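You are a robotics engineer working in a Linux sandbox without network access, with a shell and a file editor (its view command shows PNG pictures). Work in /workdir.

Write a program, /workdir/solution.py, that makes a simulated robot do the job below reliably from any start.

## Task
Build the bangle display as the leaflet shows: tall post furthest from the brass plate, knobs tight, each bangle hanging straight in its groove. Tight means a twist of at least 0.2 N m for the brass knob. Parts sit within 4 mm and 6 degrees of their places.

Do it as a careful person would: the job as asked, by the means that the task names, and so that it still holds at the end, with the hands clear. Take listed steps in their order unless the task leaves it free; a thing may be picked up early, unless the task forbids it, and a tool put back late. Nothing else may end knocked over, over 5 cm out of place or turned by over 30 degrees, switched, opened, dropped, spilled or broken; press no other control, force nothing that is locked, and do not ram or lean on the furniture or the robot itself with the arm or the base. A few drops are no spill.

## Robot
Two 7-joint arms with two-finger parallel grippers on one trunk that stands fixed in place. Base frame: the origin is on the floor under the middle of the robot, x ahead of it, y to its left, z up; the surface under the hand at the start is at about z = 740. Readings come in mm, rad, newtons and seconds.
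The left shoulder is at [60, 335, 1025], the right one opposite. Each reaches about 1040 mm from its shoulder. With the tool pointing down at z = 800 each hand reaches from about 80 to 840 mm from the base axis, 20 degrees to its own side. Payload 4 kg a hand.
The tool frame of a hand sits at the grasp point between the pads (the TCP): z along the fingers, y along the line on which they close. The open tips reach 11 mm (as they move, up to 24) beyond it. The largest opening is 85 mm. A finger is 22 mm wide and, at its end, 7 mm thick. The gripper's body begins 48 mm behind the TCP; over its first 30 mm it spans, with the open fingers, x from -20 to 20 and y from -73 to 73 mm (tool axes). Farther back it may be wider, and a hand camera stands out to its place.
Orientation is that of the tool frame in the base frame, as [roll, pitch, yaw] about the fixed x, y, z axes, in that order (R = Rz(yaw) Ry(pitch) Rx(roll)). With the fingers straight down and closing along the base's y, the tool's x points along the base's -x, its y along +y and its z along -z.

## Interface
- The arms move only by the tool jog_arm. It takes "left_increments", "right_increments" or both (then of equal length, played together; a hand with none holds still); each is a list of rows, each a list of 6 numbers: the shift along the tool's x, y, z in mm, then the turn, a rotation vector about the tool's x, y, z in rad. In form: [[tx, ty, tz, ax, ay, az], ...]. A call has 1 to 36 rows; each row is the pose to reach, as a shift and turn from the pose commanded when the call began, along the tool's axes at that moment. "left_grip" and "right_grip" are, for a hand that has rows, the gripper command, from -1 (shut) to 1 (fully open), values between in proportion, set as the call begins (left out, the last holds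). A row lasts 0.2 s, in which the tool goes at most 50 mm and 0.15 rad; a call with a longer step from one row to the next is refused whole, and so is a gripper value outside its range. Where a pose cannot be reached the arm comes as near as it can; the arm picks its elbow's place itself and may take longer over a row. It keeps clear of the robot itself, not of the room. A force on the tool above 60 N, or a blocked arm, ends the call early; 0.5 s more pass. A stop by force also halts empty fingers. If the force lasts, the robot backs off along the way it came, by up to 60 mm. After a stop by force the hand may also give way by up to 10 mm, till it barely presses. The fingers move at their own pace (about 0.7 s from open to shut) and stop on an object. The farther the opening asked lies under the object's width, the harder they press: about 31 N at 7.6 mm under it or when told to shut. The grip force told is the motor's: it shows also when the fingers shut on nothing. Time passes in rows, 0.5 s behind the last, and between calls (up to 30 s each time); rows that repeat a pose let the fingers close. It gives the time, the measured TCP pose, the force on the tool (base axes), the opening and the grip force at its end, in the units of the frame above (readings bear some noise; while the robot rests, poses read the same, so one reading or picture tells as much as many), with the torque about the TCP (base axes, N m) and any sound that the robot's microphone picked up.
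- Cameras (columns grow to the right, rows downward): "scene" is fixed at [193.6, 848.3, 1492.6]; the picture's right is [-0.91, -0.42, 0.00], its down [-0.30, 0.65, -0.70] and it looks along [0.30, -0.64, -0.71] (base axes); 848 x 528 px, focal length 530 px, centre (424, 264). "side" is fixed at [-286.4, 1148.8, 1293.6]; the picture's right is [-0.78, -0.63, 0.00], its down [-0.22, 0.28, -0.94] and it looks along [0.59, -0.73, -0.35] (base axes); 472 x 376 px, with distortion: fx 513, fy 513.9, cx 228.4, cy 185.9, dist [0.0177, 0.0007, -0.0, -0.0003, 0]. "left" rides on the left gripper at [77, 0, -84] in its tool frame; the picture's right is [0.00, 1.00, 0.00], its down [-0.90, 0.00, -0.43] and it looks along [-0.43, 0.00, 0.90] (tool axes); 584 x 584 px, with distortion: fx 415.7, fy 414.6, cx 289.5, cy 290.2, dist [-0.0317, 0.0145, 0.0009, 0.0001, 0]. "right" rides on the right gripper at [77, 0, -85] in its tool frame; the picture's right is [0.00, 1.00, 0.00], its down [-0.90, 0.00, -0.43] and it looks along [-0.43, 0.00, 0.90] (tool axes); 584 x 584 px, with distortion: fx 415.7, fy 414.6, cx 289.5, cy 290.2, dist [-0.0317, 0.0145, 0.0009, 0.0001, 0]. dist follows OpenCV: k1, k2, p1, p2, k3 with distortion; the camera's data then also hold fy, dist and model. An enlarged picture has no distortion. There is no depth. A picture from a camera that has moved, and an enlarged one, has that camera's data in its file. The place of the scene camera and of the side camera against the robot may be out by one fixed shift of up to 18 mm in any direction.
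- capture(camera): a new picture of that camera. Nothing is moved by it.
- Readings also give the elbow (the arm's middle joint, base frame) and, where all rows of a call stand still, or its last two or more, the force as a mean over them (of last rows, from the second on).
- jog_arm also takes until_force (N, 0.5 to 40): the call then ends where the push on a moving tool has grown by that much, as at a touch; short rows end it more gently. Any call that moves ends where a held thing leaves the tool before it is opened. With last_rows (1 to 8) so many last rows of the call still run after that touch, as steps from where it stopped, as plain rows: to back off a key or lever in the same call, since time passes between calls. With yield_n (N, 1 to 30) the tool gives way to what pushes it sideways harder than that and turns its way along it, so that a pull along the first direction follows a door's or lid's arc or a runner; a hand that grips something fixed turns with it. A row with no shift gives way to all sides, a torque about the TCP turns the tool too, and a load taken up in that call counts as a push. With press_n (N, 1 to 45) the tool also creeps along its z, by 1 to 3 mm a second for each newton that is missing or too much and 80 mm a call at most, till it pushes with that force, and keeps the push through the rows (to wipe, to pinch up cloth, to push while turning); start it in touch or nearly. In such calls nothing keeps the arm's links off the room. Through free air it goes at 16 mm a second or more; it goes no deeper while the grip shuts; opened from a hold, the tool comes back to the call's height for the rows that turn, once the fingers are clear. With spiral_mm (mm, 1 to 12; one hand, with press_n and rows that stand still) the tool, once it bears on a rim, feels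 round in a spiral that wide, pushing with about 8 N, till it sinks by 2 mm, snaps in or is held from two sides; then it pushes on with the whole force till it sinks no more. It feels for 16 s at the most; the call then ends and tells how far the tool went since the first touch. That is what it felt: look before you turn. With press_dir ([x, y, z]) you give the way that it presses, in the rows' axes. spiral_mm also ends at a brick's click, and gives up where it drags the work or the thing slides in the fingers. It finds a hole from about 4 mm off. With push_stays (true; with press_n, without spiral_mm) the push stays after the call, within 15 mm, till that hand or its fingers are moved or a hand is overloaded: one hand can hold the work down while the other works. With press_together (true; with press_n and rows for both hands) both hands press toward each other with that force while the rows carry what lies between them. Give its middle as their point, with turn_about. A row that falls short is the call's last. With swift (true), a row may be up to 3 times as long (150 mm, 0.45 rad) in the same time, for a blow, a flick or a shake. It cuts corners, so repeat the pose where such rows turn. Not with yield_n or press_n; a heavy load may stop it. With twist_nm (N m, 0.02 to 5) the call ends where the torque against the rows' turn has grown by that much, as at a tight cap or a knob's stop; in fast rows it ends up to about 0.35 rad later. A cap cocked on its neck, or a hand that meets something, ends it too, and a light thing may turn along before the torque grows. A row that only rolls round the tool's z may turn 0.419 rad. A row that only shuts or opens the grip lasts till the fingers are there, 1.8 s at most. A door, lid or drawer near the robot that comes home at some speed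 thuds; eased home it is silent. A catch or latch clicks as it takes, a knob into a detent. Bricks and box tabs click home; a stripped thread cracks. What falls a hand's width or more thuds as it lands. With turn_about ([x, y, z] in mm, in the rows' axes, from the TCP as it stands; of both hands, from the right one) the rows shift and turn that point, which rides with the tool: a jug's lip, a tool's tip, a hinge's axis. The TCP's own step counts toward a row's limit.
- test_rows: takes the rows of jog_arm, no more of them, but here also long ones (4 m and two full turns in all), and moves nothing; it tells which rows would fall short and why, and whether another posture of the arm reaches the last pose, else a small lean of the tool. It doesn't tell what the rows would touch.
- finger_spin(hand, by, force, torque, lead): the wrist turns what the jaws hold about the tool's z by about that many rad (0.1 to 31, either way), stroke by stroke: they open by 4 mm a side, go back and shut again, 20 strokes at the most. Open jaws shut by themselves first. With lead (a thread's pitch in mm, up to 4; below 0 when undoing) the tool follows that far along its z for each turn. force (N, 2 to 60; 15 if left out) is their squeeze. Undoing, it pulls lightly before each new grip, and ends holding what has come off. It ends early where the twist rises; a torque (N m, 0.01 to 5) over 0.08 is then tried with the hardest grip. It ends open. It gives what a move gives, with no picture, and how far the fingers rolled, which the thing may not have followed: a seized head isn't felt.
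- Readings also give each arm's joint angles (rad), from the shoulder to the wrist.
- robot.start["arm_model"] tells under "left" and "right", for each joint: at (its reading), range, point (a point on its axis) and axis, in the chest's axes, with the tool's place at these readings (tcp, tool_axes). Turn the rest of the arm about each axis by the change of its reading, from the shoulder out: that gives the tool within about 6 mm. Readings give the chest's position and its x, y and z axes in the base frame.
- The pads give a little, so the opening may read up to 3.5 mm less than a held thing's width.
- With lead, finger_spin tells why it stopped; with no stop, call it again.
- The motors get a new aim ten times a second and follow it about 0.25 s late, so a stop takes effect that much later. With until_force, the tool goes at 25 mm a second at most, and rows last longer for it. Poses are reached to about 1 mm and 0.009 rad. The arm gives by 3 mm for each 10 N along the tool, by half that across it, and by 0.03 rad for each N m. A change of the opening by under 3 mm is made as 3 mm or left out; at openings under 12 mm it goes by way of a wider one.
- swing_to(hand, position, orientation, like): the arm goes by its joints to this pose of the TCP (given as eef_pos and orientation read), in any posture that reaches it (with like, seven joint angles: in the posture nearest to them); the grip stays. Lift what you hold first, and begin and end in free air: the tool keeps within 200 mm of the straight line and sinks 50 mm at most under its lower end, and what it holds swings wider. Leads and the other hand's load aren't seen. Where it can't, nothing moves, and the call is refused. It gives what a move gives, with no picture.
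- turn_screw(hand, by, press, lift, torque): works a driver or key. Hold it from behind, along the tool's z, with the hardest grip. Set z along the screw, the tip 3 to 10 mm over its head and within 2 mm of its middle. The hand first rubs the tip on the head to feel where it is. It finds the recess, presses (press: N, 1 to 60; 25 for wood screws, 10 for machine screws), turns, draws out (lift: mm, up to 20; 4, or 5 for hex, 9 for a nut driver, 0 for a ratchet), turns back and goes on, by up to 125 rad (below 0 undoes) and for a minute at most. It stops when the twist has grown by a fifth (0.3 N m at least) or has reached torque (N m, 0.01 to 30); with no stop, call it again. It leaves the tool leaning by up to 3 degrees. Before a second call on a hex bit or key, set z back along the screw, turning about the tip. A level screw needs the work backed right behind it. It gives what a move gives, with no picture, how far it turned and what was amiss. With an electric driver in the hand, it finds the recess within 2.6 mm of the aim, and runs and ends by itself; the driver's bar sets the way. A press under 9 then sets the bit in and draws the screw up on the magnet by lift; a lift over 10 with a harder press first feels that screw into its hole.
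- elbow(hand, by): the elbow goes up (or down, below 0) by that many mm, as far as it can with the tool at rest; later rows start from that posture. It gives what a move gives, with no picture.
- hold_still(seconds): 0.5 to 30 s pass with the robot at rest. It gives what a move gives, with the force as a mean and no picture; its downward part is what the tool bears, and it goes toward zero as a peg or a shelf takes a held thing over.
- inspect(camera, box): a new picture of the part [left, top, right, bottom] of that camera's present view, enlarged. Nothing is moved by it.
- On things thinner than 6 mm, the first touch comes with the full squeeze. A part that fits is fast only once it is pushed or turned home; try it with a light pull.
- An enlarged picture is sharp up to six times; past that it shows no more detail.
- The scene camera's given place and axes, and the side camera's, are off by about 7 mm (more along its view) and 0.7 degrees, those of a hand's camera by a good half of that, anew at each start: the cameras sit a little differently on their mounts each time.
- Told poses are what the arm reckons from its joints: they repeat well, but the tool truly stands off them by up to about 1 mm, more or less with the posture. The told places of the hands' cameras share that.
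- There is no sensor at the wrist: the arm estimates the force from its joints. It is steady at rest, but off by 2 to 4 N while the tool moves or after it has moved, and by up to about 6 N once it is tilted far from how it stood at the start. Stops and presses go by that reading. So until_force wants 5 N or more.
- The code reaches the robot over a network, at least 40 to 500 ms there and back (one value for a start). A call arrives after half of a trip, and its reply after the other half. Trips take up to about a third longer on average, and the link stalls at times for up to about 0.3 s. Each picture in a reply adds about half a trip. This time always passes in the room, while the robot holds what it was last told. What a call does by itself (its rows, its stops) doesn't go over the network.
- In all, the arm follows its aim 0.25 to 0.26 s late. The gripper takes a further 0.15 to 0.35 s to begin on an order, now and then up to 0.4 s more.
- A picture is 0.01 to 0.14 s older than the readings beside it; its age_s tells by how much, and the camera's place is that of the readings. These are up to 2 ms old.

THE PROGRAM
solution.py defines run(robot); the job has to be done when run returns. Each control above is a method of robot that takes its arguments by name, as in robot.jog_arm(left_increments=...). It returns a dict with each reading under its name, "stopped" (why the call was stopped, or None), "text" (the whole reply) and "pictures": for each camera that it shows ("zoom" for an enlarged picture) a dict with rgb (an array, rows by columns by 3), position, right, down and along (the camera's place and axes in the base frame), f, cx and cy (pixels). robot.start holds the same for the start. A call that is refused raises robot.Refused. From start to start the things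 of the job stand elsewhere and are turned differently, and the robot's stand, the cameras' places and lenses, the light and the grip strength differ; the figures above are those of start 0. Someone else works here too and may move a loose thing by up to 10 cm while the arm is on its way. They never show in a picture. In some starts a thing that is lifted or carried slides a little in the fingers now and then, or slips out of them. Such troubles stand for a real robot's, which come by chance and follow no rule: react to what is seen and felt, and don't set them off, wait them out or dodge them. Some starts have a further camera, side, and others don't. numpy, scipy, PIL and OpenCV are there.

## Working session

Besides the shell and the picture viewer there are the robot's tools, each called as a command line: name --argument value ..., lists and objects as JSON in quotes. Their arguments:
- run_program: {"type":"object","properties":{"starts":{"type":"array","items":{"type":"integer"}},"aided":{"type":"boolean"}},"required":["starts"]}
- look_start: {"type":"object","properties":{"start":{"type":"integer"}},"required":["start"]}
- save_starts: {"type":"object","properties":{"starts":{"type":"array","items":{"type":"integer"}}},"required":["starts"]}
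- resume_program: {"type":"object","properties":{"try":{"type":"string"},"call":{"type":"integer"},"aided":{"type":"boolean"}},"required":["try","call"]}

Start 0 reads:
clock: 0.0
left_eef_pos: [427.5, 169.8, 1096.6]
left_orientation: [-3.14, 0.0, 3.142]
left_contact_force: [0.0, 0.0, 0.0]
left_ft_torque: [0.0, 0.0, 0.0]
left_opening: 85.1
left_gripper_force: 0.0
left_joint angles: [-0.066, 0.267, -0.637, 1.438, 0.157, 1.487, 2.574]
left_elbow: [166.7, 344.2, 1431.9]
right_eef_pos: [500.5, -211.3, 990.9]
right_orientation: [3.142, 0.0, 3.141]
right_contact_force: [0.0, 0.0, 0.0]
right_ft_torque: [0.0, 0.0, 0.0]
right_opening: 85.1
right_gripper_force: 0.1
right_joint angles: [-0.274, 0.536, -0.853, 1.518, 0.412, 1.276, 2.513]
right_elbow: [261.0, -394.1, 1389.0]
chest position: [-0.0, -0.0, 1024.7]
chest axes: [[1.0, 0.0004, 0.0], [-0.0004, 1.0, 0.0], [0.0, 0.0, 1.0]]
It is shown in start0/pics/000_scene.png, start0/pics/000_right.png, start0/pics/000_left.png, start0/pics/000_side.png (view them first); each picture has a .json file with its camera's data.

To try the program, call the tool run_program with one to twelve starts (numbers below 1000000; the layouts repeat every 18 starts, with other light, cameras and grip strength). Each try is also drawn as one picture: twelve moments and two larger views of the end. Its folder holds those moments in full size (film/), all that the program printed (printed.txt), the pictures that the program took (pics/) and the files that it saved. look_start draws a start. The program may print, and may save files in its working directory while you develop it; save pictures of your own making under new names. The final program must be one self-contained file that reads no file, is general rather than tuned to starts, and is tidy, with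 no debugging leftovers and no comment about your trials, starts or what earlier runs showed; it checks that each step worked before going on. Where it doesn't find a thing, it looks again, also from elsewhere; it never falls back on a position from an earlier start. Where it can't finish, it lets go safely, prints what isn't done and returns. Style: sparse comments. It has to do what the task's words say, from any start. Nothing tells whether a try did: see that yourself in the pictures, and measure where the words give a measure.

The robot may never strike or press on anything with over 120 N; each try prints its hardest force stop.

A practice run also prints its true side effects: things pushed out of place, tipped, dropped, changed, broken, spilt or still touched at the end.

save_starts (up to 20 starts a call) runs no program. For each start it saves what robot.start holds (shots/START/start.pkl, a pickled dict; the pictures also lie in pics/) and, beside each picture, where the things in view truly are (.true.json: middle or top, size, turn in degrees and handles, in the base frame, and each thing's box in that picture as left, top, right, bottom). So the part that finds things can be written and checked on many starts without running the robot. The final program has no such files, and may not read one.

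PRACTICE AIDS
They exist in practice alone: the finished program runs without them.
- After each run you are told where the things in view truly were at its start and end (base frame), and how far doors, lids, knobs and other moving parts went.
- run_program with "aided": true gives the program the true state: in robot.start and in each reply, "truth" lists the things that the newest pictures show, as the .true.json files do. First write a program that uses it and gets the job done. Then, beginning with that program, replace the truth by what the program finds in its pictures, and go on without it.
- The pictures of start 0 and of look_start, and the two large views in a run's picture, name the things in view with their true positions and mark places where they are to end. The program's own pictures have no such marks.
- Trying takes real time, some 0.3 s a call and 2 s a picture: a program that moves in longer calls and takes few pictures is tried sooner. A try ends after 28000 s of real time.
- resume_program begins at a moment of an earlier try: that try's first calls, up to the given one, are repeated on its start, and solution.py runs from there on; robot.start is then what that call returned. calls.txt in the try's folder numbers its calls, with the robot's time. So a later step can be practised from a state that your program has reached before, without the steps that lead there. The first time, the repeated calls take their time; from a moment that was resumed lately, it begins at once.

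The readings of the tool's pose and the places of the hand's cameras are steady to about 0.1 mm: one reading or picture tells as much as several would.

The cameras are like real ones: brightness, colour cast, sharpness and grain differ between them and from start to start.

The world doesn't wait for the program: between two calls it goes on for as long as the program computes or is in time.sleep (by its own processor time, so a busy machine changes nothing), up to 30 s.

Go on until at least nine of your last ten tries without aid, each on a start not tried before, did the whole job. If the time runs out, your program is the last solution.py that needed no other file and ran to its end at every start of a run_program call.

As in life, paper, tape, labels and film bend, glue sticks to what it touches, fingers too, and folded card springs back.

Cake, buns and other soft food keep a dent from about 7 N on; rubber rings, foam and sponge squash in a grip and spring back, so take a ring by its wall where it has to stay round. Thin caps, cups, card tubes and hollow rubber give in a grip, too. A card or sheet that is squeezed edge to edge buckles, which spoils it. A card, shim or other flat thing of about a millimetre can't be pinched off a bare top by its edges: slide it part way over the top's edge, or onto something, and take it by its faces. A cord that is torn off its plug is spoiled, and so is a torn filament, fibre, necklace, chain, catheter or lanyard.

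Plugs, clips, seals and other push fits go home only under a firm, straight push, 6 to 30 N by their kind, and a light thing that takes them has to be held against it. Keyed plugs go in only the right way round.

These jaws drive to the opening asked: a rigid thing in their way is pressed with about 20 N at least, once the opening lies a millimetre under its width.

```bash
cd /workdir; ls -laR . | head -50; cat start0/pics/*.json; nproc; free -g; python3 -V
```

```text
.:
total 16
drwxr-xr-x  4 agent agent 4096 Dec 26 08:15 .
drwxr-xr-x 22 root  root  4096 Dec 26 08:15 ..
drwxr-xr-x  2 agent agent 4096 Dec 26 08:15 pics
drwxr-xr-x  3 agent agent 4096 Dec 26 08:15 start0

./pics:
total 8
drwxr-xr-x 2 agent agent 4096 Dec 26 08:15 .
drwxr-xr-x 4 agent agent 4096 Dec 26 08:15 ..

./start0:
total 12
drwxr-xr-x 3 agent agent 4096 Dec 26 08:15 .
drwxr-xr-x 4 agent agent 4096 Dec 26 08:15 ..
drwxr-xr-x 2 agent agent 4096 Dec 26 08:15 pics

./start0/pics:
total 1880
drwxr-xr-x 2 agent agent   4096 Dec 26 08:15 .
drwxr-xr-x 3 agent agent   4096 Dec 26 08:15 ..
-rw-r--r-- 1 agent agent    271 Jan  1  1970 000_left.json
-rw-r--r-- 1 agent agent 469847 Jan  1  1970 000_left.png
-rw-r--r-- 1 agent agent    273 Jan  1  1970 000_right.json
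-rw-r--r-- 1 agent agent 404973 Jan  1  1970 000_right.png
-rw-r--r-- 1 agent agent    197 Jan  1  1970 000_scene.json
-rw-r--r-- 1 agent agent 725534 Jan  1  1970 000_scene.png
-rw-r--r-- 1 agent agent    275 Jan  1  1970 000_side.json
-rw-r--r-- 1 agent agent 293189 Jan  1  1970 000_side.png
{"position": [349.6, 169.0, 1181.6], "right": [-0.001, 1.0, -0.0028], "down": [0.9029, 0.0021, 0.4297], "along": [0.4297, -0.0021, -0.9029], "f": 415.7, "cx": 289.5, "cy": 290.2, "fy": 414.6, "dist": [-0.0317, 0.0145, 0.0009, 0.0001, 0], "model": "radial", "age_s": 0.03}{"position": [423.5, -212.1, 1075.0], "right": [-0.0006, 1.0, -0.0006], "down": [0.9029, 0.0008, 0.4299], "along": [0.4299, -0.0003, -0.9029], "f": 415.7, "cx": 289.5, "cy": 290.2, "fy": 414.6, "dist": [-0.0317, 0.0145, 0.0009, 0.0001, 0], "model": "radial", "age_s": 0.03}{"position": [193.6, 848.3, 1492.6], "right": [-0.9075, -0.4201, 0.0], "down": [-0.2989, 0.6458, -0.7026], "along": [0.2951, -0.6376, -0.7116], "f": 530.2, "cx": 424.0, "cy": 264.0, "age_s": 0.083}{"position": [-286.4, 1148.8, 1293.6], "right": [-0.7798, -0.6261, 0.0], "down": [-0.2209, 0.2751, -0.9357], "along": [0.5858, -0.7296, -0.3528], "f": 513.0, "cx": 228.4, "cy": 185.9, "fy": 513.9, "dist": [0.0177, 0.0007, -0.0, -0.0003, 0], "model": "radial", "age_s": 0.111}2
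               total        used        free      shared  buff/cache   available
Mem:               3           0           3           0           0           3
Swap:              0           0           0
Python 3.13.15
```

View /workdir/start0/pics/000_scene.png

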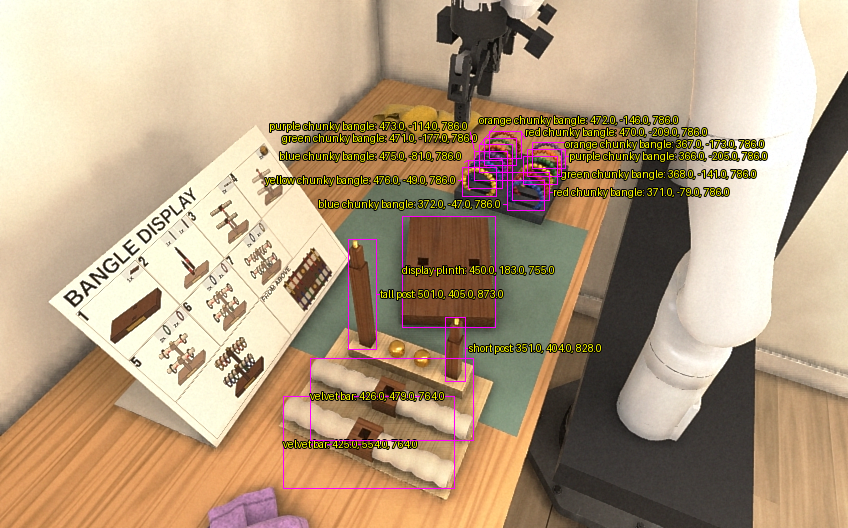

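View /workdir/start0/pics/000_right.png

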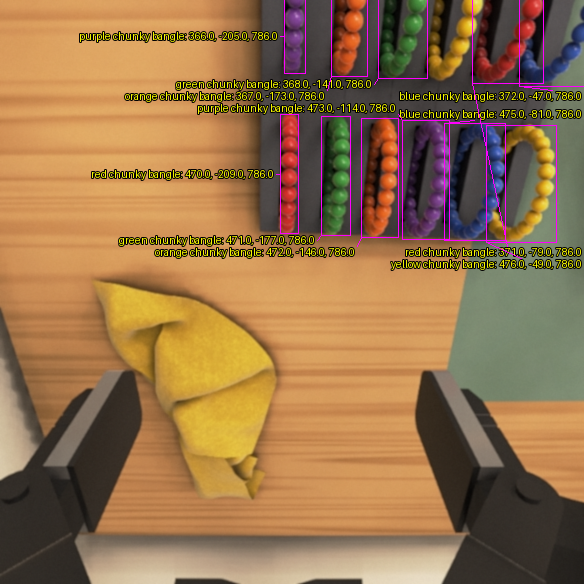

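View /workdir/start0/pics/000_left.png

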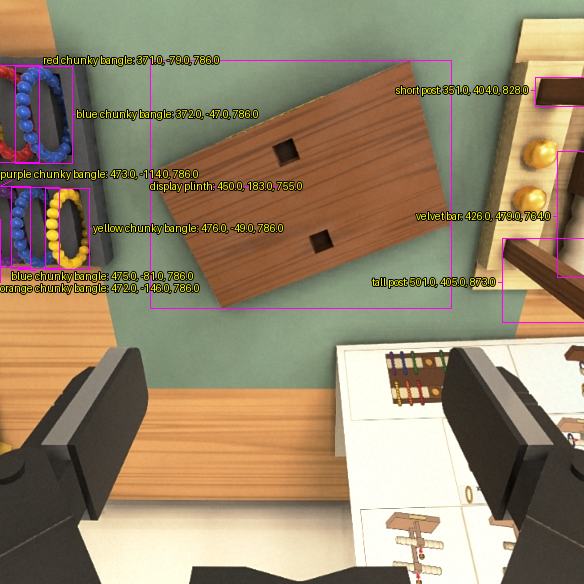

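View /workdir/start0/pics/000_side.png

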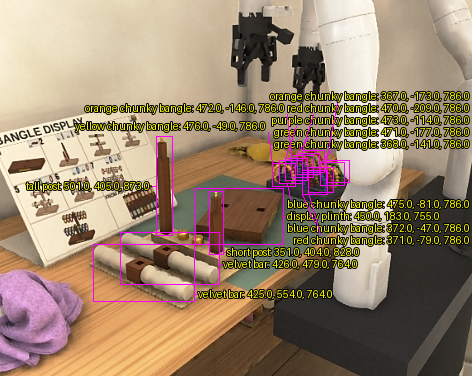

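save_starts --starts '[0,1,2,3,4,5,6,7,8,9,10,11,12,13,14,15,16,17]'

```text
shots/0: start.pkl, pics/000_scene.true.json, pics/000_right.true.json, pics/000_left.true.json, pics/000_side.true.json
shots/1: start.pkl, pics/000_scene.true.json, pics/000_right.true.json, pics/000_left.true.json, pics/000_side.true.json
shots/2: start.pkl, pics/000_scene.true.json, pics/000_right.true.json, pics/000_left.true.json, pics/000_side.true.json
shots/3: start.pkl, pics/000_scene.true.json, pics/000_right.true.json, pics/000_left.true.json, pics/000_side.true.json
shots/4: start.pkl, pics/000_scene.true.json, pics/000_right.true.json, pics/000_left.true.json, pics/000_side.true.json
shots/5: start.pkl, pics/000_scene.true.json, pics/000_right.true.json, pics/000_left.true.json, pics/000_side.true.json
shots/6: start.pkl, pics/000_scene.true.json, pics/000_right.true.json, pics/000_left.true.json, pics/000_side.true.json
shots/7: start.pkl, pics/000_scene.true.json, pics/000_right.true.json, pics/000_left.true.json, pics/000_side.true.json
shots/8: start.pkl, pics/000_scene.true.json, pics/000_right.true.json, pics/000_left.true.json, pics/000_side.true.json
shots/9: start.pkl, pics/000_scene.true.json, pics/000_right.true.json, pics/000_left.true.json, pics/000_side.true.json
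shots/10: start.pkl, pics/000_scene.true.json, pics/000_right.true.json, pics/000_left.true.json, pics/000_side.true.json
shots/11: start.pkl, pics/000_scene.true.json, pics/000_right.true.json, pics/000_left.true.json, pics/000_side.true.json
shots/12: start.pkl, pics/000_scene.true.json, pics/000_right.true.json, pics/000_left.true.json, pics/000_side.true.json
shots/13: start.pkl, pics/000_scene.true.json, pics/000_right.true.json, pics/000_left.true.json, pics/000_side.true.json
shots/14: start.pkl, pics/000_scene.true.json, pics/000_right.true.json, pics/000_left.true.json, pics/000_side.true.json
shots/15: start.pkl, pics/000_scene.true.json, pics/000_right.true.json, pics/000_left.true.json, pics/000_side.true.json
shots/16: start.pkl, pics/000_scene.true.json, pics/000_right.true.json, pics/000_left.true.json, pics/000_side.true.json
shots/17: start.pkl, pics/000_scene.true.json, pics/000_right.true.json, pics/000_left.true.json, pics/000_side.true.json
```

```bash
cd /workdir; ls -la shots/0 shots/0/pics pics | head -50; cat shots/0/pics/000_scene.true.json; python3 -c "
import pickle
s=pickle.load(open('shots/0/start.pkl','rb'))
for k,v in s.items():
    if k=='pictures':
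        for c,p in v.items(): print(c,{a:(b.shape if a=='rgb' else b) for a,b in p.items()})
    else: print(k,':',v)
"; pip list 2>/dev/null
```

```text
pics:
total 8
drwxr-xr-x 2 agent agent 4096 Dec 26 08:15 .
drwxr-xr-x 5 agent agent 4096 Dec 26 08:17 ..

shots/0:
total 3848
drwxr-xr-x  3 agent agent    4096 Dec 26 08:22 .
drwxr-xr-x 20 agent agent    4096 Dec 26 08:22 ..
drwxr-xr-x  2 agent agent    4096 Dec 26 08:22 pics
-rw-r--r--  1 agent agent 3927361 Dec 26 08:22 start.pkl

shots/0/pics:
total 1904
drwxr-xr-x 2 agent agent   4096 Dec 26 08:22 .
drwxr-xr-x 3 agent agent   4096 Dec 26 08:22 ..
-rw-r--r-- 1 agent agent    271 Jan  1  1970 000_left.json
-rw-r--r-- 1 agent agent 477839 Jan  1  1970 000_left.png
-rw-r--r-- 1 agent agent   2650 Jan  1  1970 000_left.true.json
-rw-r--r-- 1 agent agent    273 Jan  1  1970 000_right.json
-rw-r--r-- 1 agent agent 407656 Jan  1  1970 000_right.png
-rw-r--r-- 1 agent agent   2686 Jan  1  1970 000_right.true.json
-rw-r--r-- 1 agent agent    197 Jan  1  1970 000_scene.json
-rw-r--r-- 1 agent agent 737563 Jan  1  1970 000_scene.png
-rw-r--r-- 1 agent agent   2841 Jan  1  1970 000_scene.true.json
-rw-r--r-- 1 agent agent    275 Jan  1  1970 000_side.json
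-rw-r--r-- 1 agent agent 277533 Jan  1  1970 000_side.png
-rw-r--r-- 1 agent agent   2811 Jan  1  1970 000_side.true.json
{"time_s": 0.0, "things": [{"name": "display plinth", "centre": [450.0, 183.0, 755.0], "size": [260.0, 160.0, 31.0], "yaw": -68.0, "tilt": 0, "foot_top_z": [740.0, 771.0], "box": [402, 216, 495, 327]}, {"name": "short post", "centre": [351.0, 404.0, 828.0], "size": [20.0, 20.0, 156.0], "yaw": -89.0, "tilt": 0, "foot_top_z": [750.0, 906.0], "box": [445, 317, 465, 381]}, {"name": "velvet bar", "centre": [425.0, 554.0, 764.0], "size": [260.0, 40.0, 36.0], "yaw": 1.0, "tilt": 0, "foot_top_z": [746.0, 782.0], "box": [283, 396, 454, 488]}, {"name": "green chunky bangle", "centre": [368.0, -141.0, 786.0], "size": [10.0, 83.0, 83.0], "yaw": -92.0, "tilt": 1, "foot_top_z": [744.0, 828.0], "box": [523, 156, 557, 184]}, {"name": "green chunky bangle", "centre": [471.0, -177.0, 786.0], "size": [10.0, 83.0, 83.0], "yaw": -92.0, "tilt": 1, "foot_top_z": [744.0, 828.0], "box": [484, 138, 516, 165]}, {"name": "blue chunky bangle", "centre": [475.0, -81.0, 786.0], "size": [10.0, 83.0, 83.0], "yaw": -92.0, "tilt": 1, "foot_top_z": [744.0, 828.0], "box": [468, 160, 502, 188]}, {"name": "blue chunky bangle", "centre": [372.0, -47.0, 786.0], "size": [10.0, 83.0, 83.0], "yaw": -92.0, "tilt": 1, "foot_top_z": [744.0, 828.0], "box": [507, 180, 544, 210]}, {"name": "purple chunky bangle", "centre": [366.0, -205.0, 786.0], "size": [10.0, 83.0, 83.0], "yaw": -92.0, "tilt": 1, "foot_top_z": [744.0, 828.0], "box": [532, 142, 565, 168]}, {"name": "purple chunky bangle", "centre": [473.0, -114.0, 786.0], "size": [10.0, 83.0, 83.0], "yaw": -92.0, "tilt": 1, "foot_top_z": [744.0, 828.0], "box": [474, 151, 507, 180]}, {"name": "tall post", "centre": [501.0, 405.0, 873.0], "size": [20.0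, 20.0, 246.0], "yaw": -89.0, "tilt": 0, "foot_top_z": [750.0, 996.0], "box": [348, 239, 376, 349]}, {"name": "velvet bar", "centre": [426.0, 479.0, 764.0], "size": [260.0, 40.0, 36.0], "yaw": 1.0, "tilt": 0, "foot_top_z": [746.0, 782.0], "box": [310, 358, 473, 440]}, {"name": "red chunky bangle", "centre": [371.0, -79.0, 786.0], "size": [10.0, 83.0, 83.0], "yaw": -92.0, "tilt": 1, "foot_top_z": [744.0, 828.0], "box": [512, 172, 549, 200]}, {"name": "red chunky bangle", "centre": [470.0, -209.0, 786.0], "size": [10.0, 83.0, 83.0], "yaw": -92.0, "tilt": 1, "foot_top_z": [744.0, 828.0], "box": [489, 131, 521, 158]}, {"name": "orange chunky bangle", "centre": [472.0, -146.0, 786.0], "size": [10.0, 83.0, 83.0], "yaw": -92.0, "tilt": 1, "foot_top_z": [744.0, 828.0], "box": [479, 144, 512, 172]}, {"name": "orange chunky bangle", "centre": [367.0, -173.0, 786.0], "size": [10.0, 83.0, 83.0], "yaw": -92.0, "tilt": 1, "foot_top_z": [744.0, 828.0], "box": [527, 149, 561, 176]}, {"name": "yellow chunky bangle", "centre": [476.0, -49.0, 786.0], "size": [10.0, 83.0, 83.0], "yaw": -92.0, "tilt": 1, "foot_top_z": [744.0, 828.0], "box": [462, 167, 496, 196]}]}stopped : None
text : clock: 0.0
left_eef_pos: [427.5, 169.8, 1096.6]
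left_orientation: [-3.14, 0.0, 3.142]
left_contact_force: [0.0, 0.0, 0.0]
left_ft_torque: [0.0, 0.0, 0.0]
left_opening: 85.1
left_gripper_force: 0.0
left_joint angles: [-0.066, 0.267, -0.637, 1.438, 0.157, 1.487, 2.574]
left_elbow: [166.7, 344.2, 1431.9]
right_eef_pos: [500.5, -211.3, 990.9]
right_orientation: [3.142, 0.0, 3.141]
right_contact_force: [0.0, 0.0, 0.0]
right_ft_torque: [0.0, 0.0, 0.0]
right_opening: 85.1
right_gripper_force: 0.1
right_joint angles: [-0.274, 0.536, -0.853, 1.518, 0.412, 1.276, 2.513]
right_elbow: [261.0, -394.1, 1389.0]
chest position: [-0.0, -0.0, 1024.7]
chest axes: [[1.0, 0.0004, 0.0], [-0.0004, 1.0, 0.0], [0.0, 0.0, 1.0]]
clock : 0.0
left_eef_pos : [427.5, 169.8, 1096.6]
left_orientation : [-3.14, 0.0, 3.142]
left_contact_force : [0.0, 0.0, 0.0]
left_ft_torque : [0.0, 0.0, 0.0]
left_opening : 85.1
left_gripper_force : 0.0
left_joint angles : [-0.066, 0.267, -0.637, 1.438, 0.157, 1.487, 2.574]
left_elbow : [166.7, 344.2, 1431.9]
right_eef_pos : [500.5, -211.3, 990.9]
right_orientation : [3.142, 0.0, 3.141]
right_contact_force : [0.0, 0.0, 0.0]
right_ft_torque : [0.0, 0.0, 0.0]
right_opening : 85.1
right_gripper_force : 0.1
right_joint angles : [-0.274, 0.536, -0.853, 1.518, 0.412, 1.276, 2.513]
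right_elbow : [261.0, -394.1, 1389.0]
chest position : [-0.0, -0.0, 1024.7]
chest axes : [[1.0, 0.0004, 0.0], [-0.0004, 1.0, 0.0], [0.0, 0.0, 1.0]]
scene {'position': array([ 193.6,  848.3, 1492.6]), 'right': array([-0.9075, -0.4201,  0.    ]), 'down': array([-0.2989,  0.6458, -0.7026]), 'along': array([ 0.2951, -0.6376, -0.7116]), 'f': 530.2, 'cx': 424.0, 'cy': 264.0, 'age_s': 0.083, 'rgb': (528, 848, 3)}
right {'position': array([ 423.5, -212.1, 1075. ]), 'right': array([-6.e-04,  1.e+00, -6.e-04]), 'down': array([9.029e-01, 8.000e-04, 4.299e-01]), 'along': array([ 4.299e-01, -3.000e-04, -9.029e-01]), 'f': 415.7, 'cx': 289.5, 'cy': 290.2, 'fy': 414.6, 'dist': array([-0.0317,  0.0145,  0.0009,  0.0001,  0.    ]), 'model': 'radial', 'age_s': 0.03, 'rgb': (584, 584, 3)}
left {'position': array([ 349.6,  169. , 1181.6]), 'right': array([-0.001 ,  1.    , -0.0028]), 'down': array([0.9029, 0.0021, 0.4297]), 'along': array([ 0.4297, -0.0021, -0.9029]), 'f': 415.7, 'cx': 289.5, 'cy': 290.2, 'fy': 414.6, 'dist': array([-0.0317,  0.0145,  0.0009,  0.0001,  0.    ]), 'model': 'radial', 'age_s': 0.03, 'rgb': (584, 584, 3)}
side {'position': array([-286.4, 1148.8, 1293.6]), 'right': array([-0.7798, -0.6261,  0.    ]), 'down': array([-0.2209,  0.2751, -0.9357]), 'along': array([ 0.5858, -0.7296, -0.3528]), 'f': 513.0, 'cx': 228.4, 'cy': 185.9, 'fy': 513.9, 'dist': array([ 0.0177,  0.0007, -0.    , -0.0003,  0.    ]), 'model': 'radial', 'age_s': 0.111, 'rgb': (376, 472, 3)}
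arm_model : {'left': {'at': [-0.06685, 0.26773, -0.63705, 1.43867, 0.15691, 1.48685, 2.57523], 'range': [[-3.05433, 3.05433], [-2.19911, 2.19911], [-3.05433, 3.05433], [0.03491, 2.53073], [-3.05433, 3.05433], [-2.04204, 2.04204], [-3.05433, 3.05433]], 'point': [[60.0, 330.0, -128.4], [59.6, 335.4, 0.0], [114.8, 345.4, 202.9], [167.0, 343.8, 406.8], [339.0, 227.0, 390.3], [428.0, 170.3, 381.4], [427.7, 169.9, 214.0]], 'axis': [[0.0, 0.0, -1.0], [-0.0669, 0.9978, 0.0], [0.264, 0.0177, 0.9644], [0.5185, 0.8405, -0.1574], [0.841, -0.5345, -0.0838], [0.5363, 0.844, -0.0018], [-0.0008, -0.0015, -1.0]], 'slides': [False, False, False, False, False, False, False], 'tcp': [427.6, 169.6, 71.9], 'tool_axes': [[-1.0, -0.0004, 0.0008], [-0.0004, 1.0, -0.0015], [-0.0008, -0.0015, -1.0]]}, 'right': {'at': [-0.27489, 0.53494, -0.85277, 1.51844, 0.41242, 1.27653, 2.51275], 'range': [[-3.05433, 3.05433], [-2.19911, 2.19911], [-3.05433, 3.05433], [0.03491, 2.53073], [-3.05433, 3.05433], [-2.04204, 2.04204], [-3.05433, 3.05433]], 'point': [[60.0, -330.0, -128.4], [58.5, -335.2, 0.0], [160.1, -370.4, 181.0], [260.5, -394.4, 364.4], [418.9, -271.8, 306.4], [500.7, -212.0, 275.7], [500.6, -211.8, 108.2]], 'axis': [[0.0, 0.0, 1.0], [0.2714, 0.9625, 0.0], [-0.4907, 0.1384, -0.8603], [-0.445, 0.809, 0.384], [-0.7737, -0.5633, 0.29], [-0.5884, 0.8086, 0.0005], [0.0003, -0.0004, 1.0]], 'slides': [False, False, False, False, False, False, False], 'tcp': [500.6, -211.7, -33.8], 'tool_axes': [[-1.0, -0.0002, 0.0003], [-0.0002, 1.0, 0.0004], [-0.0003, 0.0004, -1.0]]}}
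```

```bash
cd /workdir; python3 -c "
import json,glob,pickle
from PIL import Image
import numpy as np
for s in range(18):
    th={}
    seen=[]
    for f in glob.glob(f'shots/{s}/pics/*.true.json'):
        for t in json.load(open(f))['things']:
            k=(t['name'],tuple(t['centre']))
            th[k]=t
    st=pickle.load(open(f'shots/{s}/start.pkl','rb'))
    print(s, list(st['pictures']), st['left_eef_pos'], st['right_eef_pos'], st['chest position'], st['pictures']['scene']['position'], st['pictures']['scene']['rgb'].shape, st['pictures']['left']['rgb'].shape,st['pictures']['left']['f'])
    b=[t for t in th.values() if 'bangle' in t['name']]
    print('   bangles',len(b),np.mean([t['centre'] for t in b],0).round(), set(t['yaw'] for t in b), set(tuple(t['size']) for t in b), set(t['name'] for t in b))
    for k,t in sorted(th.items()):
        if 'bangle' not in t['name']: print('   ',t['name'],t['centre'],t['size'],t['yaw'])
for j in range(3):
    im=Image.new('RGB',(848*2,528*3))
    for i in range(6):
        a=Image.open(f'shots/{j*6+i}/pics/000_scene.png').resize((848,528))
        im.paste(a,((i%2)*848,(i//2)*528))
    im.save(f'/tmp/m{j}.png')
"; python3 -c "import scipy,cv2,numpy;print(scipy.__version__,cv2.__version__,numpy.__version__)"; python3 -c "import matplotlib"; python3 -c "import mujoco"
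```

```text
0 ['scene', 'right', 'left', 'side'] [427.5, 169.8, 1096.6] [500.5, -211.3, 990.9] [-0.0, -0.0, 1024.7] [ 193.6  848.3 1492.6] (528, 848, 3) (584, 584, 3) 415.7
   bangles 11 [ 426. -129.  786.] {-92.0} {(10.0, 83.0, 83.0)} {'purple chunky bangle', 'green chunky bangle', 'red chunky bangle', 'yellow chunky bangle', 'orange chunky bangle', 'blue chunky bangle'}
    display plinth [450.0, 183.0, 755.0] [260.0, 160.0, 31.0] -68.0
    short post [351.0, 404.0, 828.0] [20.0, 20.0, 156.0] -89.0
    tall post [501.0, 405.0, 873.0] [20.0, 20.0, 246.0] -89.0
    velvet bar [425.0, 554.0, 764.0] [260.0, 40.0, 36.0] 1.0
    velvet bar [426.0, 479.0, 764.0] [260.0, 40.0, 36.0] 1.0
1 ['scene', 'right', 'left', 'side'] [515.8, 172.0, 1009.9] [477.3, -260.2, 1049.5] [0.2, -0.1, 1024.8] [  57.4 -263.3 1579.9] (528, 848, 3) (584, 584, 3) 415.7
   bangles 11 [ 512. -166.  786.] {-85.0} {(10.0, 83.0, 83.0)} {'purple chunky bangle', 'green chunky bangle', 'red chunky bangle', 'yellow chunky bangle', 'orange chunky bangle', 'blue chunky bangle'}
    display plinth [579.0, 142.0, 755.0] [260.0, 160.0, 31.0] -82.0
    short post [415.0, 367.0, 828.0] [20.0, 20.0, 156.0] -95.0
    tall post [564.0, 353.0, 873.0] [20.0, 20.0, 246.0] -95.0
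    velvet bar [497.0, 435.0, 764.0] [260.0, 40.0, 36.0] -5.0
    velvet bar [554.0, 494.0, 764.0] [260.0, 40.0, 36.0] 174.0
2 ['scene', 'right', 'left', 'side'] [434.1, 152.2, 1053.6] [491.6, -231.8, 1010.8] [-0.0, 0.1, 1024.8] [ 173.2  656.  1626.1] (528, 848, 3) (584, 584, 3) 415.7
   bangles 11 [ 459. -139.  786.] {-91.0} {(10.0, 83.0, 83.0)} {'purple chunky bangle', 'green chunky bangle', 'red chunky bangle', 'yellow chunky bangle', 'orange chunky bangle', 'blue chunky bangle'}
    display plinth [528.0, 122.0, 755.0] [260.0, 160.0, 31.0] -94.0
    short post [348.0, 417.0, 828.0] [20.0, 20.0, 156.0] -99.0
    tall post [497.0, 395.0, 873.0] [20.0, 20.0, 246.0] -99.0
    velvet bar [434.0, 480.0, 764.0] [260.0, 40.0, 36.0] -9.0
    velvet bar [445.0, 554.0, 764.0] [260.0, 40.0, 36.0] -9.0
3 ['scene', 'right', 'left', 'side'] [537.3, 81.5, 1007.1] [484.4, -247.2, 1001.7] [0.1, -0.0, 1024.8] [ 266.6  892.8 1430. ] (528, 848, 3) (584, 584, 3) 415.7
   bangles 11 [ 529. -188.  786.] {-90.0} {(10.0, 83.0, 83.0)} {'purple chunky bangle', 'green chunky bangle', 'red chunky bangle', 'yellow chunky bangle', 'orange chunky bangle', 'blue chunky bangle'}
    display plinth [569.0, 134.0, 755.0] [260.0, 160.0, 31.0] -97.0
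    short post [427.0, 351.0, 828.0] [20.0, 20.0, 156.0] -84.0
    tall post [577.0, 366.0, 873.0] [20.0, 20.0, 246.0] -84.0
    velvet bar [469.0, 528.0, 764.0] [260.0, 40.0, 36.0] 23.0
    velvet bar [494.0, 433.0, 764.0] [260.0, 40.0, 36.0] 6.0
4 ['scene', 'right', 'left', 'side'] [529.9, 119.8, 1023.2] [476.3, -261.3, 1073.7] [0.2, -0.1, 1024.9] [  24.6 -344.6 1585.1] (528, 848, 3) (584, 584, 3) 415.7
   bangles 11 [ 447. -175.  786.] {-99.0} {(10.0, 83.0, 83.0)} {'purple chunky bangle', 'green chunky bangle', 'red chunky bangle', 'yellow chunky bangle', 'orange chunky bangle', 'blue chunky bangle'}
    display plinth [470.0, 173.0, 755.0] [260.0, 160.0, 31.0] -83.0
    short post [330.0, 357.0, 828.0] [20.0, 20.0, 156.0] -89.0
    tall post [480.0, 360.0, 873.0] [20.0, 20.0, 246.0] -89.0
    velvet bar [381.0, 443.0, 764.0] [260.0, 40.0, 36.0] 2.0
    velvet bar [402.0, 509.0, 764.0] [260.0, 40.0, 36.0] 1.0
5 ['scene', 'right', 'left', 'side'] [504.2, 202.4, 1029.6] [489.6, -236.7, 1069.9] [0.1, -0.1, 1024.7] [-111.5 1193.9 1530.6] (528, 848, 3) (584, 584, 3) 415.7
   bangles 11 [ 456. -119.  786.] {-90.0} {(10.0, 83.0, 83.0)} {'purple chunky bangle', 'green chunky bangle', 'red chunky bangle', 'yellow chunky bangle', 'orange chunky bangle', 'blue chunky bangle'}
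    display plinth [477.0, 149.0, 755.0] [260.0, 160.0, 31.0] -101.0
    short post [314.0, 382.0, 828.0] [20.0, 20.0, 156.0] -98.0
    tall post [463.0, 362.0, 873.0] [20.0, 20.0, 246.0] -98.0
    velvet bar [379.0, 569.0, 762.0] [260.0, 40.0, 36.0] -30.0
    velvet bar [394.0, 425.0, 764.0] [260.0, 40.0, 36.0] 173.0
6 ['scene', 'right', 'left', 'side'] [527.3, 130.6, 1029.0] [469.4, -275.0, 1079.5] [-0.2, 0.2, 1024.8] [ 184.9 1166.3 1621.7] (528, 848, 3) (584, 584, 3) 415.7
   bangles 11 [ 590. -121.  786.] {-92.0} {(10.0, 83.0, 83.0)} {'purple chunky bangle', 'green chunky bangle', 'red chunky bangle', 'yellow chunky bangle', 'orange chunky bangle', 'blue chunky bangle'}
    display plinth [620.0, 161.0, 755.0] [260.0, 160.0, 31.0] -106.0
    short post [521.0, 373.0, 828.0] [20.0, 20.0, 156.0] -77.0
    tall post [667.0, 407.0, 873.0] [20.0, 20.0, 246.0] -77.0
    velvet bar [560.0, 536.0, 764.0] [260.0, 40.0, 36.0] 13.0
    velvet bar [577.0, 463.0, 764.0] [260.0, 40.0, 36.0] 13.0
7 ['scene', 'right', 'left', 'side'] [516.2, 168.9, 1002.1] [514.2, -358.6, 1078.8] [0.0, -0.1, 1024.7] [ 439.1  882.6 1541.1] (528, 848, 3) (584, 584, 3) 415.7
   bangles 11 [ 446. -135.  786.] {-91.0} {(10.0, 83.0, 83.0)} {'purple chunky bangle', 'green chunky bangle', 'red chunky bangle', 'yellow chunky bangle', 'orange chunky bangle', 'blue chunky bangle'}
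    display plinth [491.0, 145.0, 755.0] [260.0, 160.0, 31.0] -107.0
    short post [356.0, 395.0, 828.0] [20.0, 20.0, 156.0] -89.0
    tall post [506.0, 398.0, 873.0] [20.0, 20.0, 246.0] -89.0
    velvet bar [429.0, 471.0, 764.0] [260.0, 40.0, 36.0] 1.0
    velvet bar [484.0, 593.0, 761.0] [260.0, 40.0, 36.0] 172.0
8 ['scene', 'right', 'left', 'side'] [374.7, 28.0, 1020.7] [503.0, -445.4, 1031.3] [-0.2, 0.0, 1025.0] [ 732.1  951.3 1838.3] (528, 848, 3) (584, 584, 3) 415.7
   bangles 11 [ 475. -220.  786.] {-78.0} {(10.0, 83.0, 83.0)} {'purple chunky bangle', 'green chunky bangle', 'red chunky bangle', 'yellow chunky bangle', 'orange chunky bangle', 'blue chunky bangle'}
    display plinth [591.0, 103.0, 755.0] [260.0, 160.0, 31.0] -95.0
    short post [420.0, 308.0, 828.0] [20.0, 20.0, 156.0] -95.0
    tall post [570.0, 296.0, 873.0] [20.0, 20.0, 246.0] -95.0
    velvet bar [501.0, 377.0, 764.0] [260.0, 40.0, 36.0] -5.0
    velvet bar [507.0, 452.0, 764.0] [260.0, 40.0, 36.0] -5.0
9 ['scene', 'right', 'left', 'side'] [444.0, 119.1, 1059.3] [402.2, -222.6, 1092.1] [0.1, -0.1, 1024.9] [ 287.7  921.1 1401.6] (528, 848, 3) (584, 584, 3) 415.7
   bangles 11 [ 467. -114.  786.] {-92.0} {(10.0, 83.0, 83.0)} {'purple chunky bangle', 'green chunky bangle', 'red chunky bangle', 'yellow chunky bangle', 'orange chunky bangle', 'blue chunky bangle'}
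    display plinth [488.0, 207.0, 755.0] [260.0, 160.0, 31.0] -104.0
    short post [414.0, 399.0, 828.0] [20.0, 20.0, 156.0] -86.0
    tall post [564.0, 409.0, 873.0] [20.0, 20.0, 246.0] -86.0
    velvet bar [478.0, 554.0, 764.0] [260.0, 40.0, 36.0] 4.0
    velvet bar [484.0, 479.0, 764.0] [260.0, 40.0, 36.0] 4.0
10 ['scene', 'right', 'left', 'side'] [433.0, 153.8, 1085.3] [494.5, -225.8, 1054.4] [0.1, -0.1, 1024.8] [ 181.4  824.1 1486.8] (528, 848, 3) (584, 584, 3) 415.7
   bangles 11 [ 491. -123.  786.] {-88.0} {(10.0, 83.0, 83.0)} {'purple chunky bangle', 'green chunky bangle', 'red chunky bangle', 'yellow chunky bangle', 'orange chunky bangle', 'blue chunky bangle'}
    display plinth [550.0, 178.0, 755.0] [260.0, 160.0, 31.0] -109.0
    short post [434.0, 403.0, 828.0] [20.0, 20.0, 156.0] -84.0
    tall post [584.0, 418.0, 873.0] [20.0, 20.0, 246.0] -84.0
    velvet bar [494.0, 560.0, 764.0] [260.0, 40.0, 36.0] 6.0
    velvet bar [502.0, 485.0, 764.0] [260.0, 40.0, 36.0] 6.0
11 ['scene', 'right', 'left', 'side'] [525.3, 140.8, 997.3] [497.7, -217.9, 1002.6] [-0.0, 0.0, 1024.8] [ 201.3  894.4 1377.9] (528, 848, 3) (584, 584, 3) 415.7
   bangles 11 [ 495. -114.  786.] {-88.0} {(10.0, 83.0, 83.0)} {'purple chunky bangle', 'green chunky bangle', 'red chunky bangle', 'yellow chunky bangle', 'orange chunky bangle', 'blue chunky bangle'}
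    display plinth [525.0, 197.0, 755.0] [260.0, 160.0, 31.0] -83.0
    short post [432.0, 409.0, 828.0] [20.0, 20.0, 156.0] -96.0
    tall post [582.0, 393.0, 873.0] [20.0, 20.0, 246.0] -96.0
    velvet bar [371.0, 388.0, 764.0] [260.0, 40.0, 36.0] -99.0
    velvet bar [523.0, 551.0, 764.0] [260.0, 40.0, 36.0] -6.0
12 ['scene', 'right', 'left', 'side'] [536.9, 82.7, 1002.1] [472.9, -267.7, 1050.3] [0.1, -0.2, 1024.9] [ 192.8  799.  1431.2] (528, 848, 3) (584, 584, 3) 415.7
   bangles 11 [ 525. -171.  786.] {-84.0} {(10.0, 83.0, 83.0)} {'purple chunky bangle', 'green chunky bangle', 'red chunky bangle', 'yellow chunky bangle', 'orange chunky bangle', 'blue chunky bangle'}
    display plinth [536.0, 114.0, 755.0] [260.0, 160.0, 31.0] -102.0
    short post [465.0, 347.0, 828.0] [20.0, 20.0, 156.0] -94.0
    tall post [615.0, 336.0, 873.0] [20.0, 20.0, 246.0] -94.0
    velvet bar [505.0, 429.0, 764.0] [260.0, 40.0, 36.0] -10.0
    velvet bar [551.0, 491.0, 764.0] [260.0, 40.0, 36.0] -4.0
13 ['scene', 'right', 'left', 'side'] [445.2, 115.0, 1040.3] [458.4, -292.7, 1067.5] [-0.0, -0.0, 1024.8] [  62.4  849.7 1392.3] (528, 848, 3) (584, 584, 3) 415.7
   bangles 11 [ 457. -135.  786.] {-86.0} {(10.0, 83.0, 83.0)} {'purple chunky bangle', 'green chunky bangle', 'red chunky bangle', 'yellow chunky bangle', 'orange chunky bangle', 'blue chunky bangle'}
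    display plinth [469.0, 145.0, 755.0] [260.0, 160.0, 31.0] -60.0
    short post [379.0, 400.0, 828.0] [20.0, 20.0, 156.0] -95.0
    tall post [529.0, 387.0, 873.0] [20.0, 20.0, 246.0] -95.0
    velvet bar [405.0, 566.0, 764.0] [260.0, 40.0, 36.0] -178.0
    velvet bar [460.0, 468.0, 764.0] [260.0, 40.0, 36.0] -5.0
14 ['scene', 'right', 'left', 'side'] [530.6, 118.0, 992.4] [480.1, -254.2, 992.2] [-0.1, -0.0, 1024.8] [ 229.   788.2 1569.8] (528, 848, 3) (584, 584, 3) 415.7
   bangles 11 [ 486. -127.  786.] {-98.0} {(10.0, 83.0, 83.0)} {'purple chunky bangle', 'green chunky bangle', 'red chunky bangle', 'yellow chunky bangle', 'orange chunky bangle', 'blue chunky bangle'}
    display plinth [500.0, 175.0, 755.0] [260.0, 160.0, 31.0] -66.0
    short post [343.0, 405.0, 828.0] [20.0, 20.0, 156.0] -89.0
    tall post [493.0, 406.0, 873.0] [20.0, 20.0, 246.0] -89.0
    velvet bar [416.0, 555.0, 764.0] [260.0, 40.0, 36.0] 1.0
    velvet bar [417.0, 480.0, 764.0] [260.0, 40.0, 36.0] 1.0
15 ['scene', 'right', 'left', 'side'] [445.7, 114.2, 1088.2] [407.7, -212.8, 1091.1] [-0.1, -0.1, 1024.8] [ 264.   813.6 1549. ] (528, 848, 3) (584, 584, 3) 415.7
   bangles 11 [ 506. -115.  786.] {-93.0} {(10.0, 83.0, 83.0)} {'purple chunky bangle', 'green chunky bangle', 'red chunky bangle', 'yellow chunky bangle', 'orange chunky bangle', 'blue chunky bangle'}
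    display plinth [516.0, 181.0, 755.0] [260.0, 160.0, 31.0] -67.0
    short post [367.0, 403.0, 828.0] [20.0, 20.0, 156.0] -95.0
    tall post [516.0, 391.0, 873.0] [20.0, 20.0, 246.0] -95.0
    velvet bar [430.0, 558.0, 764.0] [260.0, 40.0, 36.0] 165.0
    velvet bar [448.0, 472.0, 764.0] [260.0, 40.0, 36.0] -5.0
16 ['scene', 'right', 'left', 'side'] [511.8, 182.7, 1024.4] [487.8, -239.3, 1052.0] [0.2, -0.2, 1024.8] [ 256.3  868.8 1501. ] (528, 848, 3) (584, 584, 3) 415.7
   bangles 11 [ 470. -123.  786.] {-93.0} {(10.0, 83.0, 83.0)} {'purple chunky bangle', 'green chunky bangle', 'red chunky bangle', 'yellow chunky bangle', 'orange chunky bangle', 'blue chunky bangle'}
    display plinth [503.0, 154.0, 755.0] [260.0, 160.0, 31.0] -73.0
    short post [352.0, 409.0, 828.0] [20.0, 20.0, 156.0] -97.0
    tall post [501.0, 390.0, 873.0] [20.0, 20.0, 246.0] -97.0
    velvet bar [433.0, 574.0, 764.0] [260.0, 40.0, 36.0] 12.0
    velvet bar [436.0, 474.0, 764.0] [260.0, 40.0, 36.0] -7.0
17 ['scene', 'right', 'left', 'side'] [444.9, 116.2, 1067.9] [513.5, -359.3, 989.8] [-0.1, -0.1, 1024.8] [ 219.1  759.5 1546.7] (528, 848, 3) (584, 584, 3) 415.7
   bangles 11 [ 450. -173.  786.] {-92.0} {(10.0, 83.0, 83.0)} {'purple chunky bangle', 'green chunky bangle', 'red chunky bangle', 'yellow chunky bangle', 'orange chunky bangle', 'blue chunky bangle'}
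    display plinth [529.0, 98.0, 755.0] [260.0, 160.0, 31.0] -72.0
    short post [431.0, 335.0, 828.0] [20.0, 20.0, 156.0] -75.0
    tall post [576.0, 374.0, 873.0] [20.0, 20.0, 246.0] -75.0
    velvet bar [410.0, 508.0, 764.0] [260.0, 40.0, 36.0] -172.0
    velvet bar [484.0, 427.0, 764.0] [260.0, 40.0, 36.0] 15.0
1.16.1 4.12.0 2.3.5Traceback (most recent call last):
  File "<string>", line 1, in <module>
    import matplotlib
ModuleNotFoundError: No module named 'matplotlib'
```

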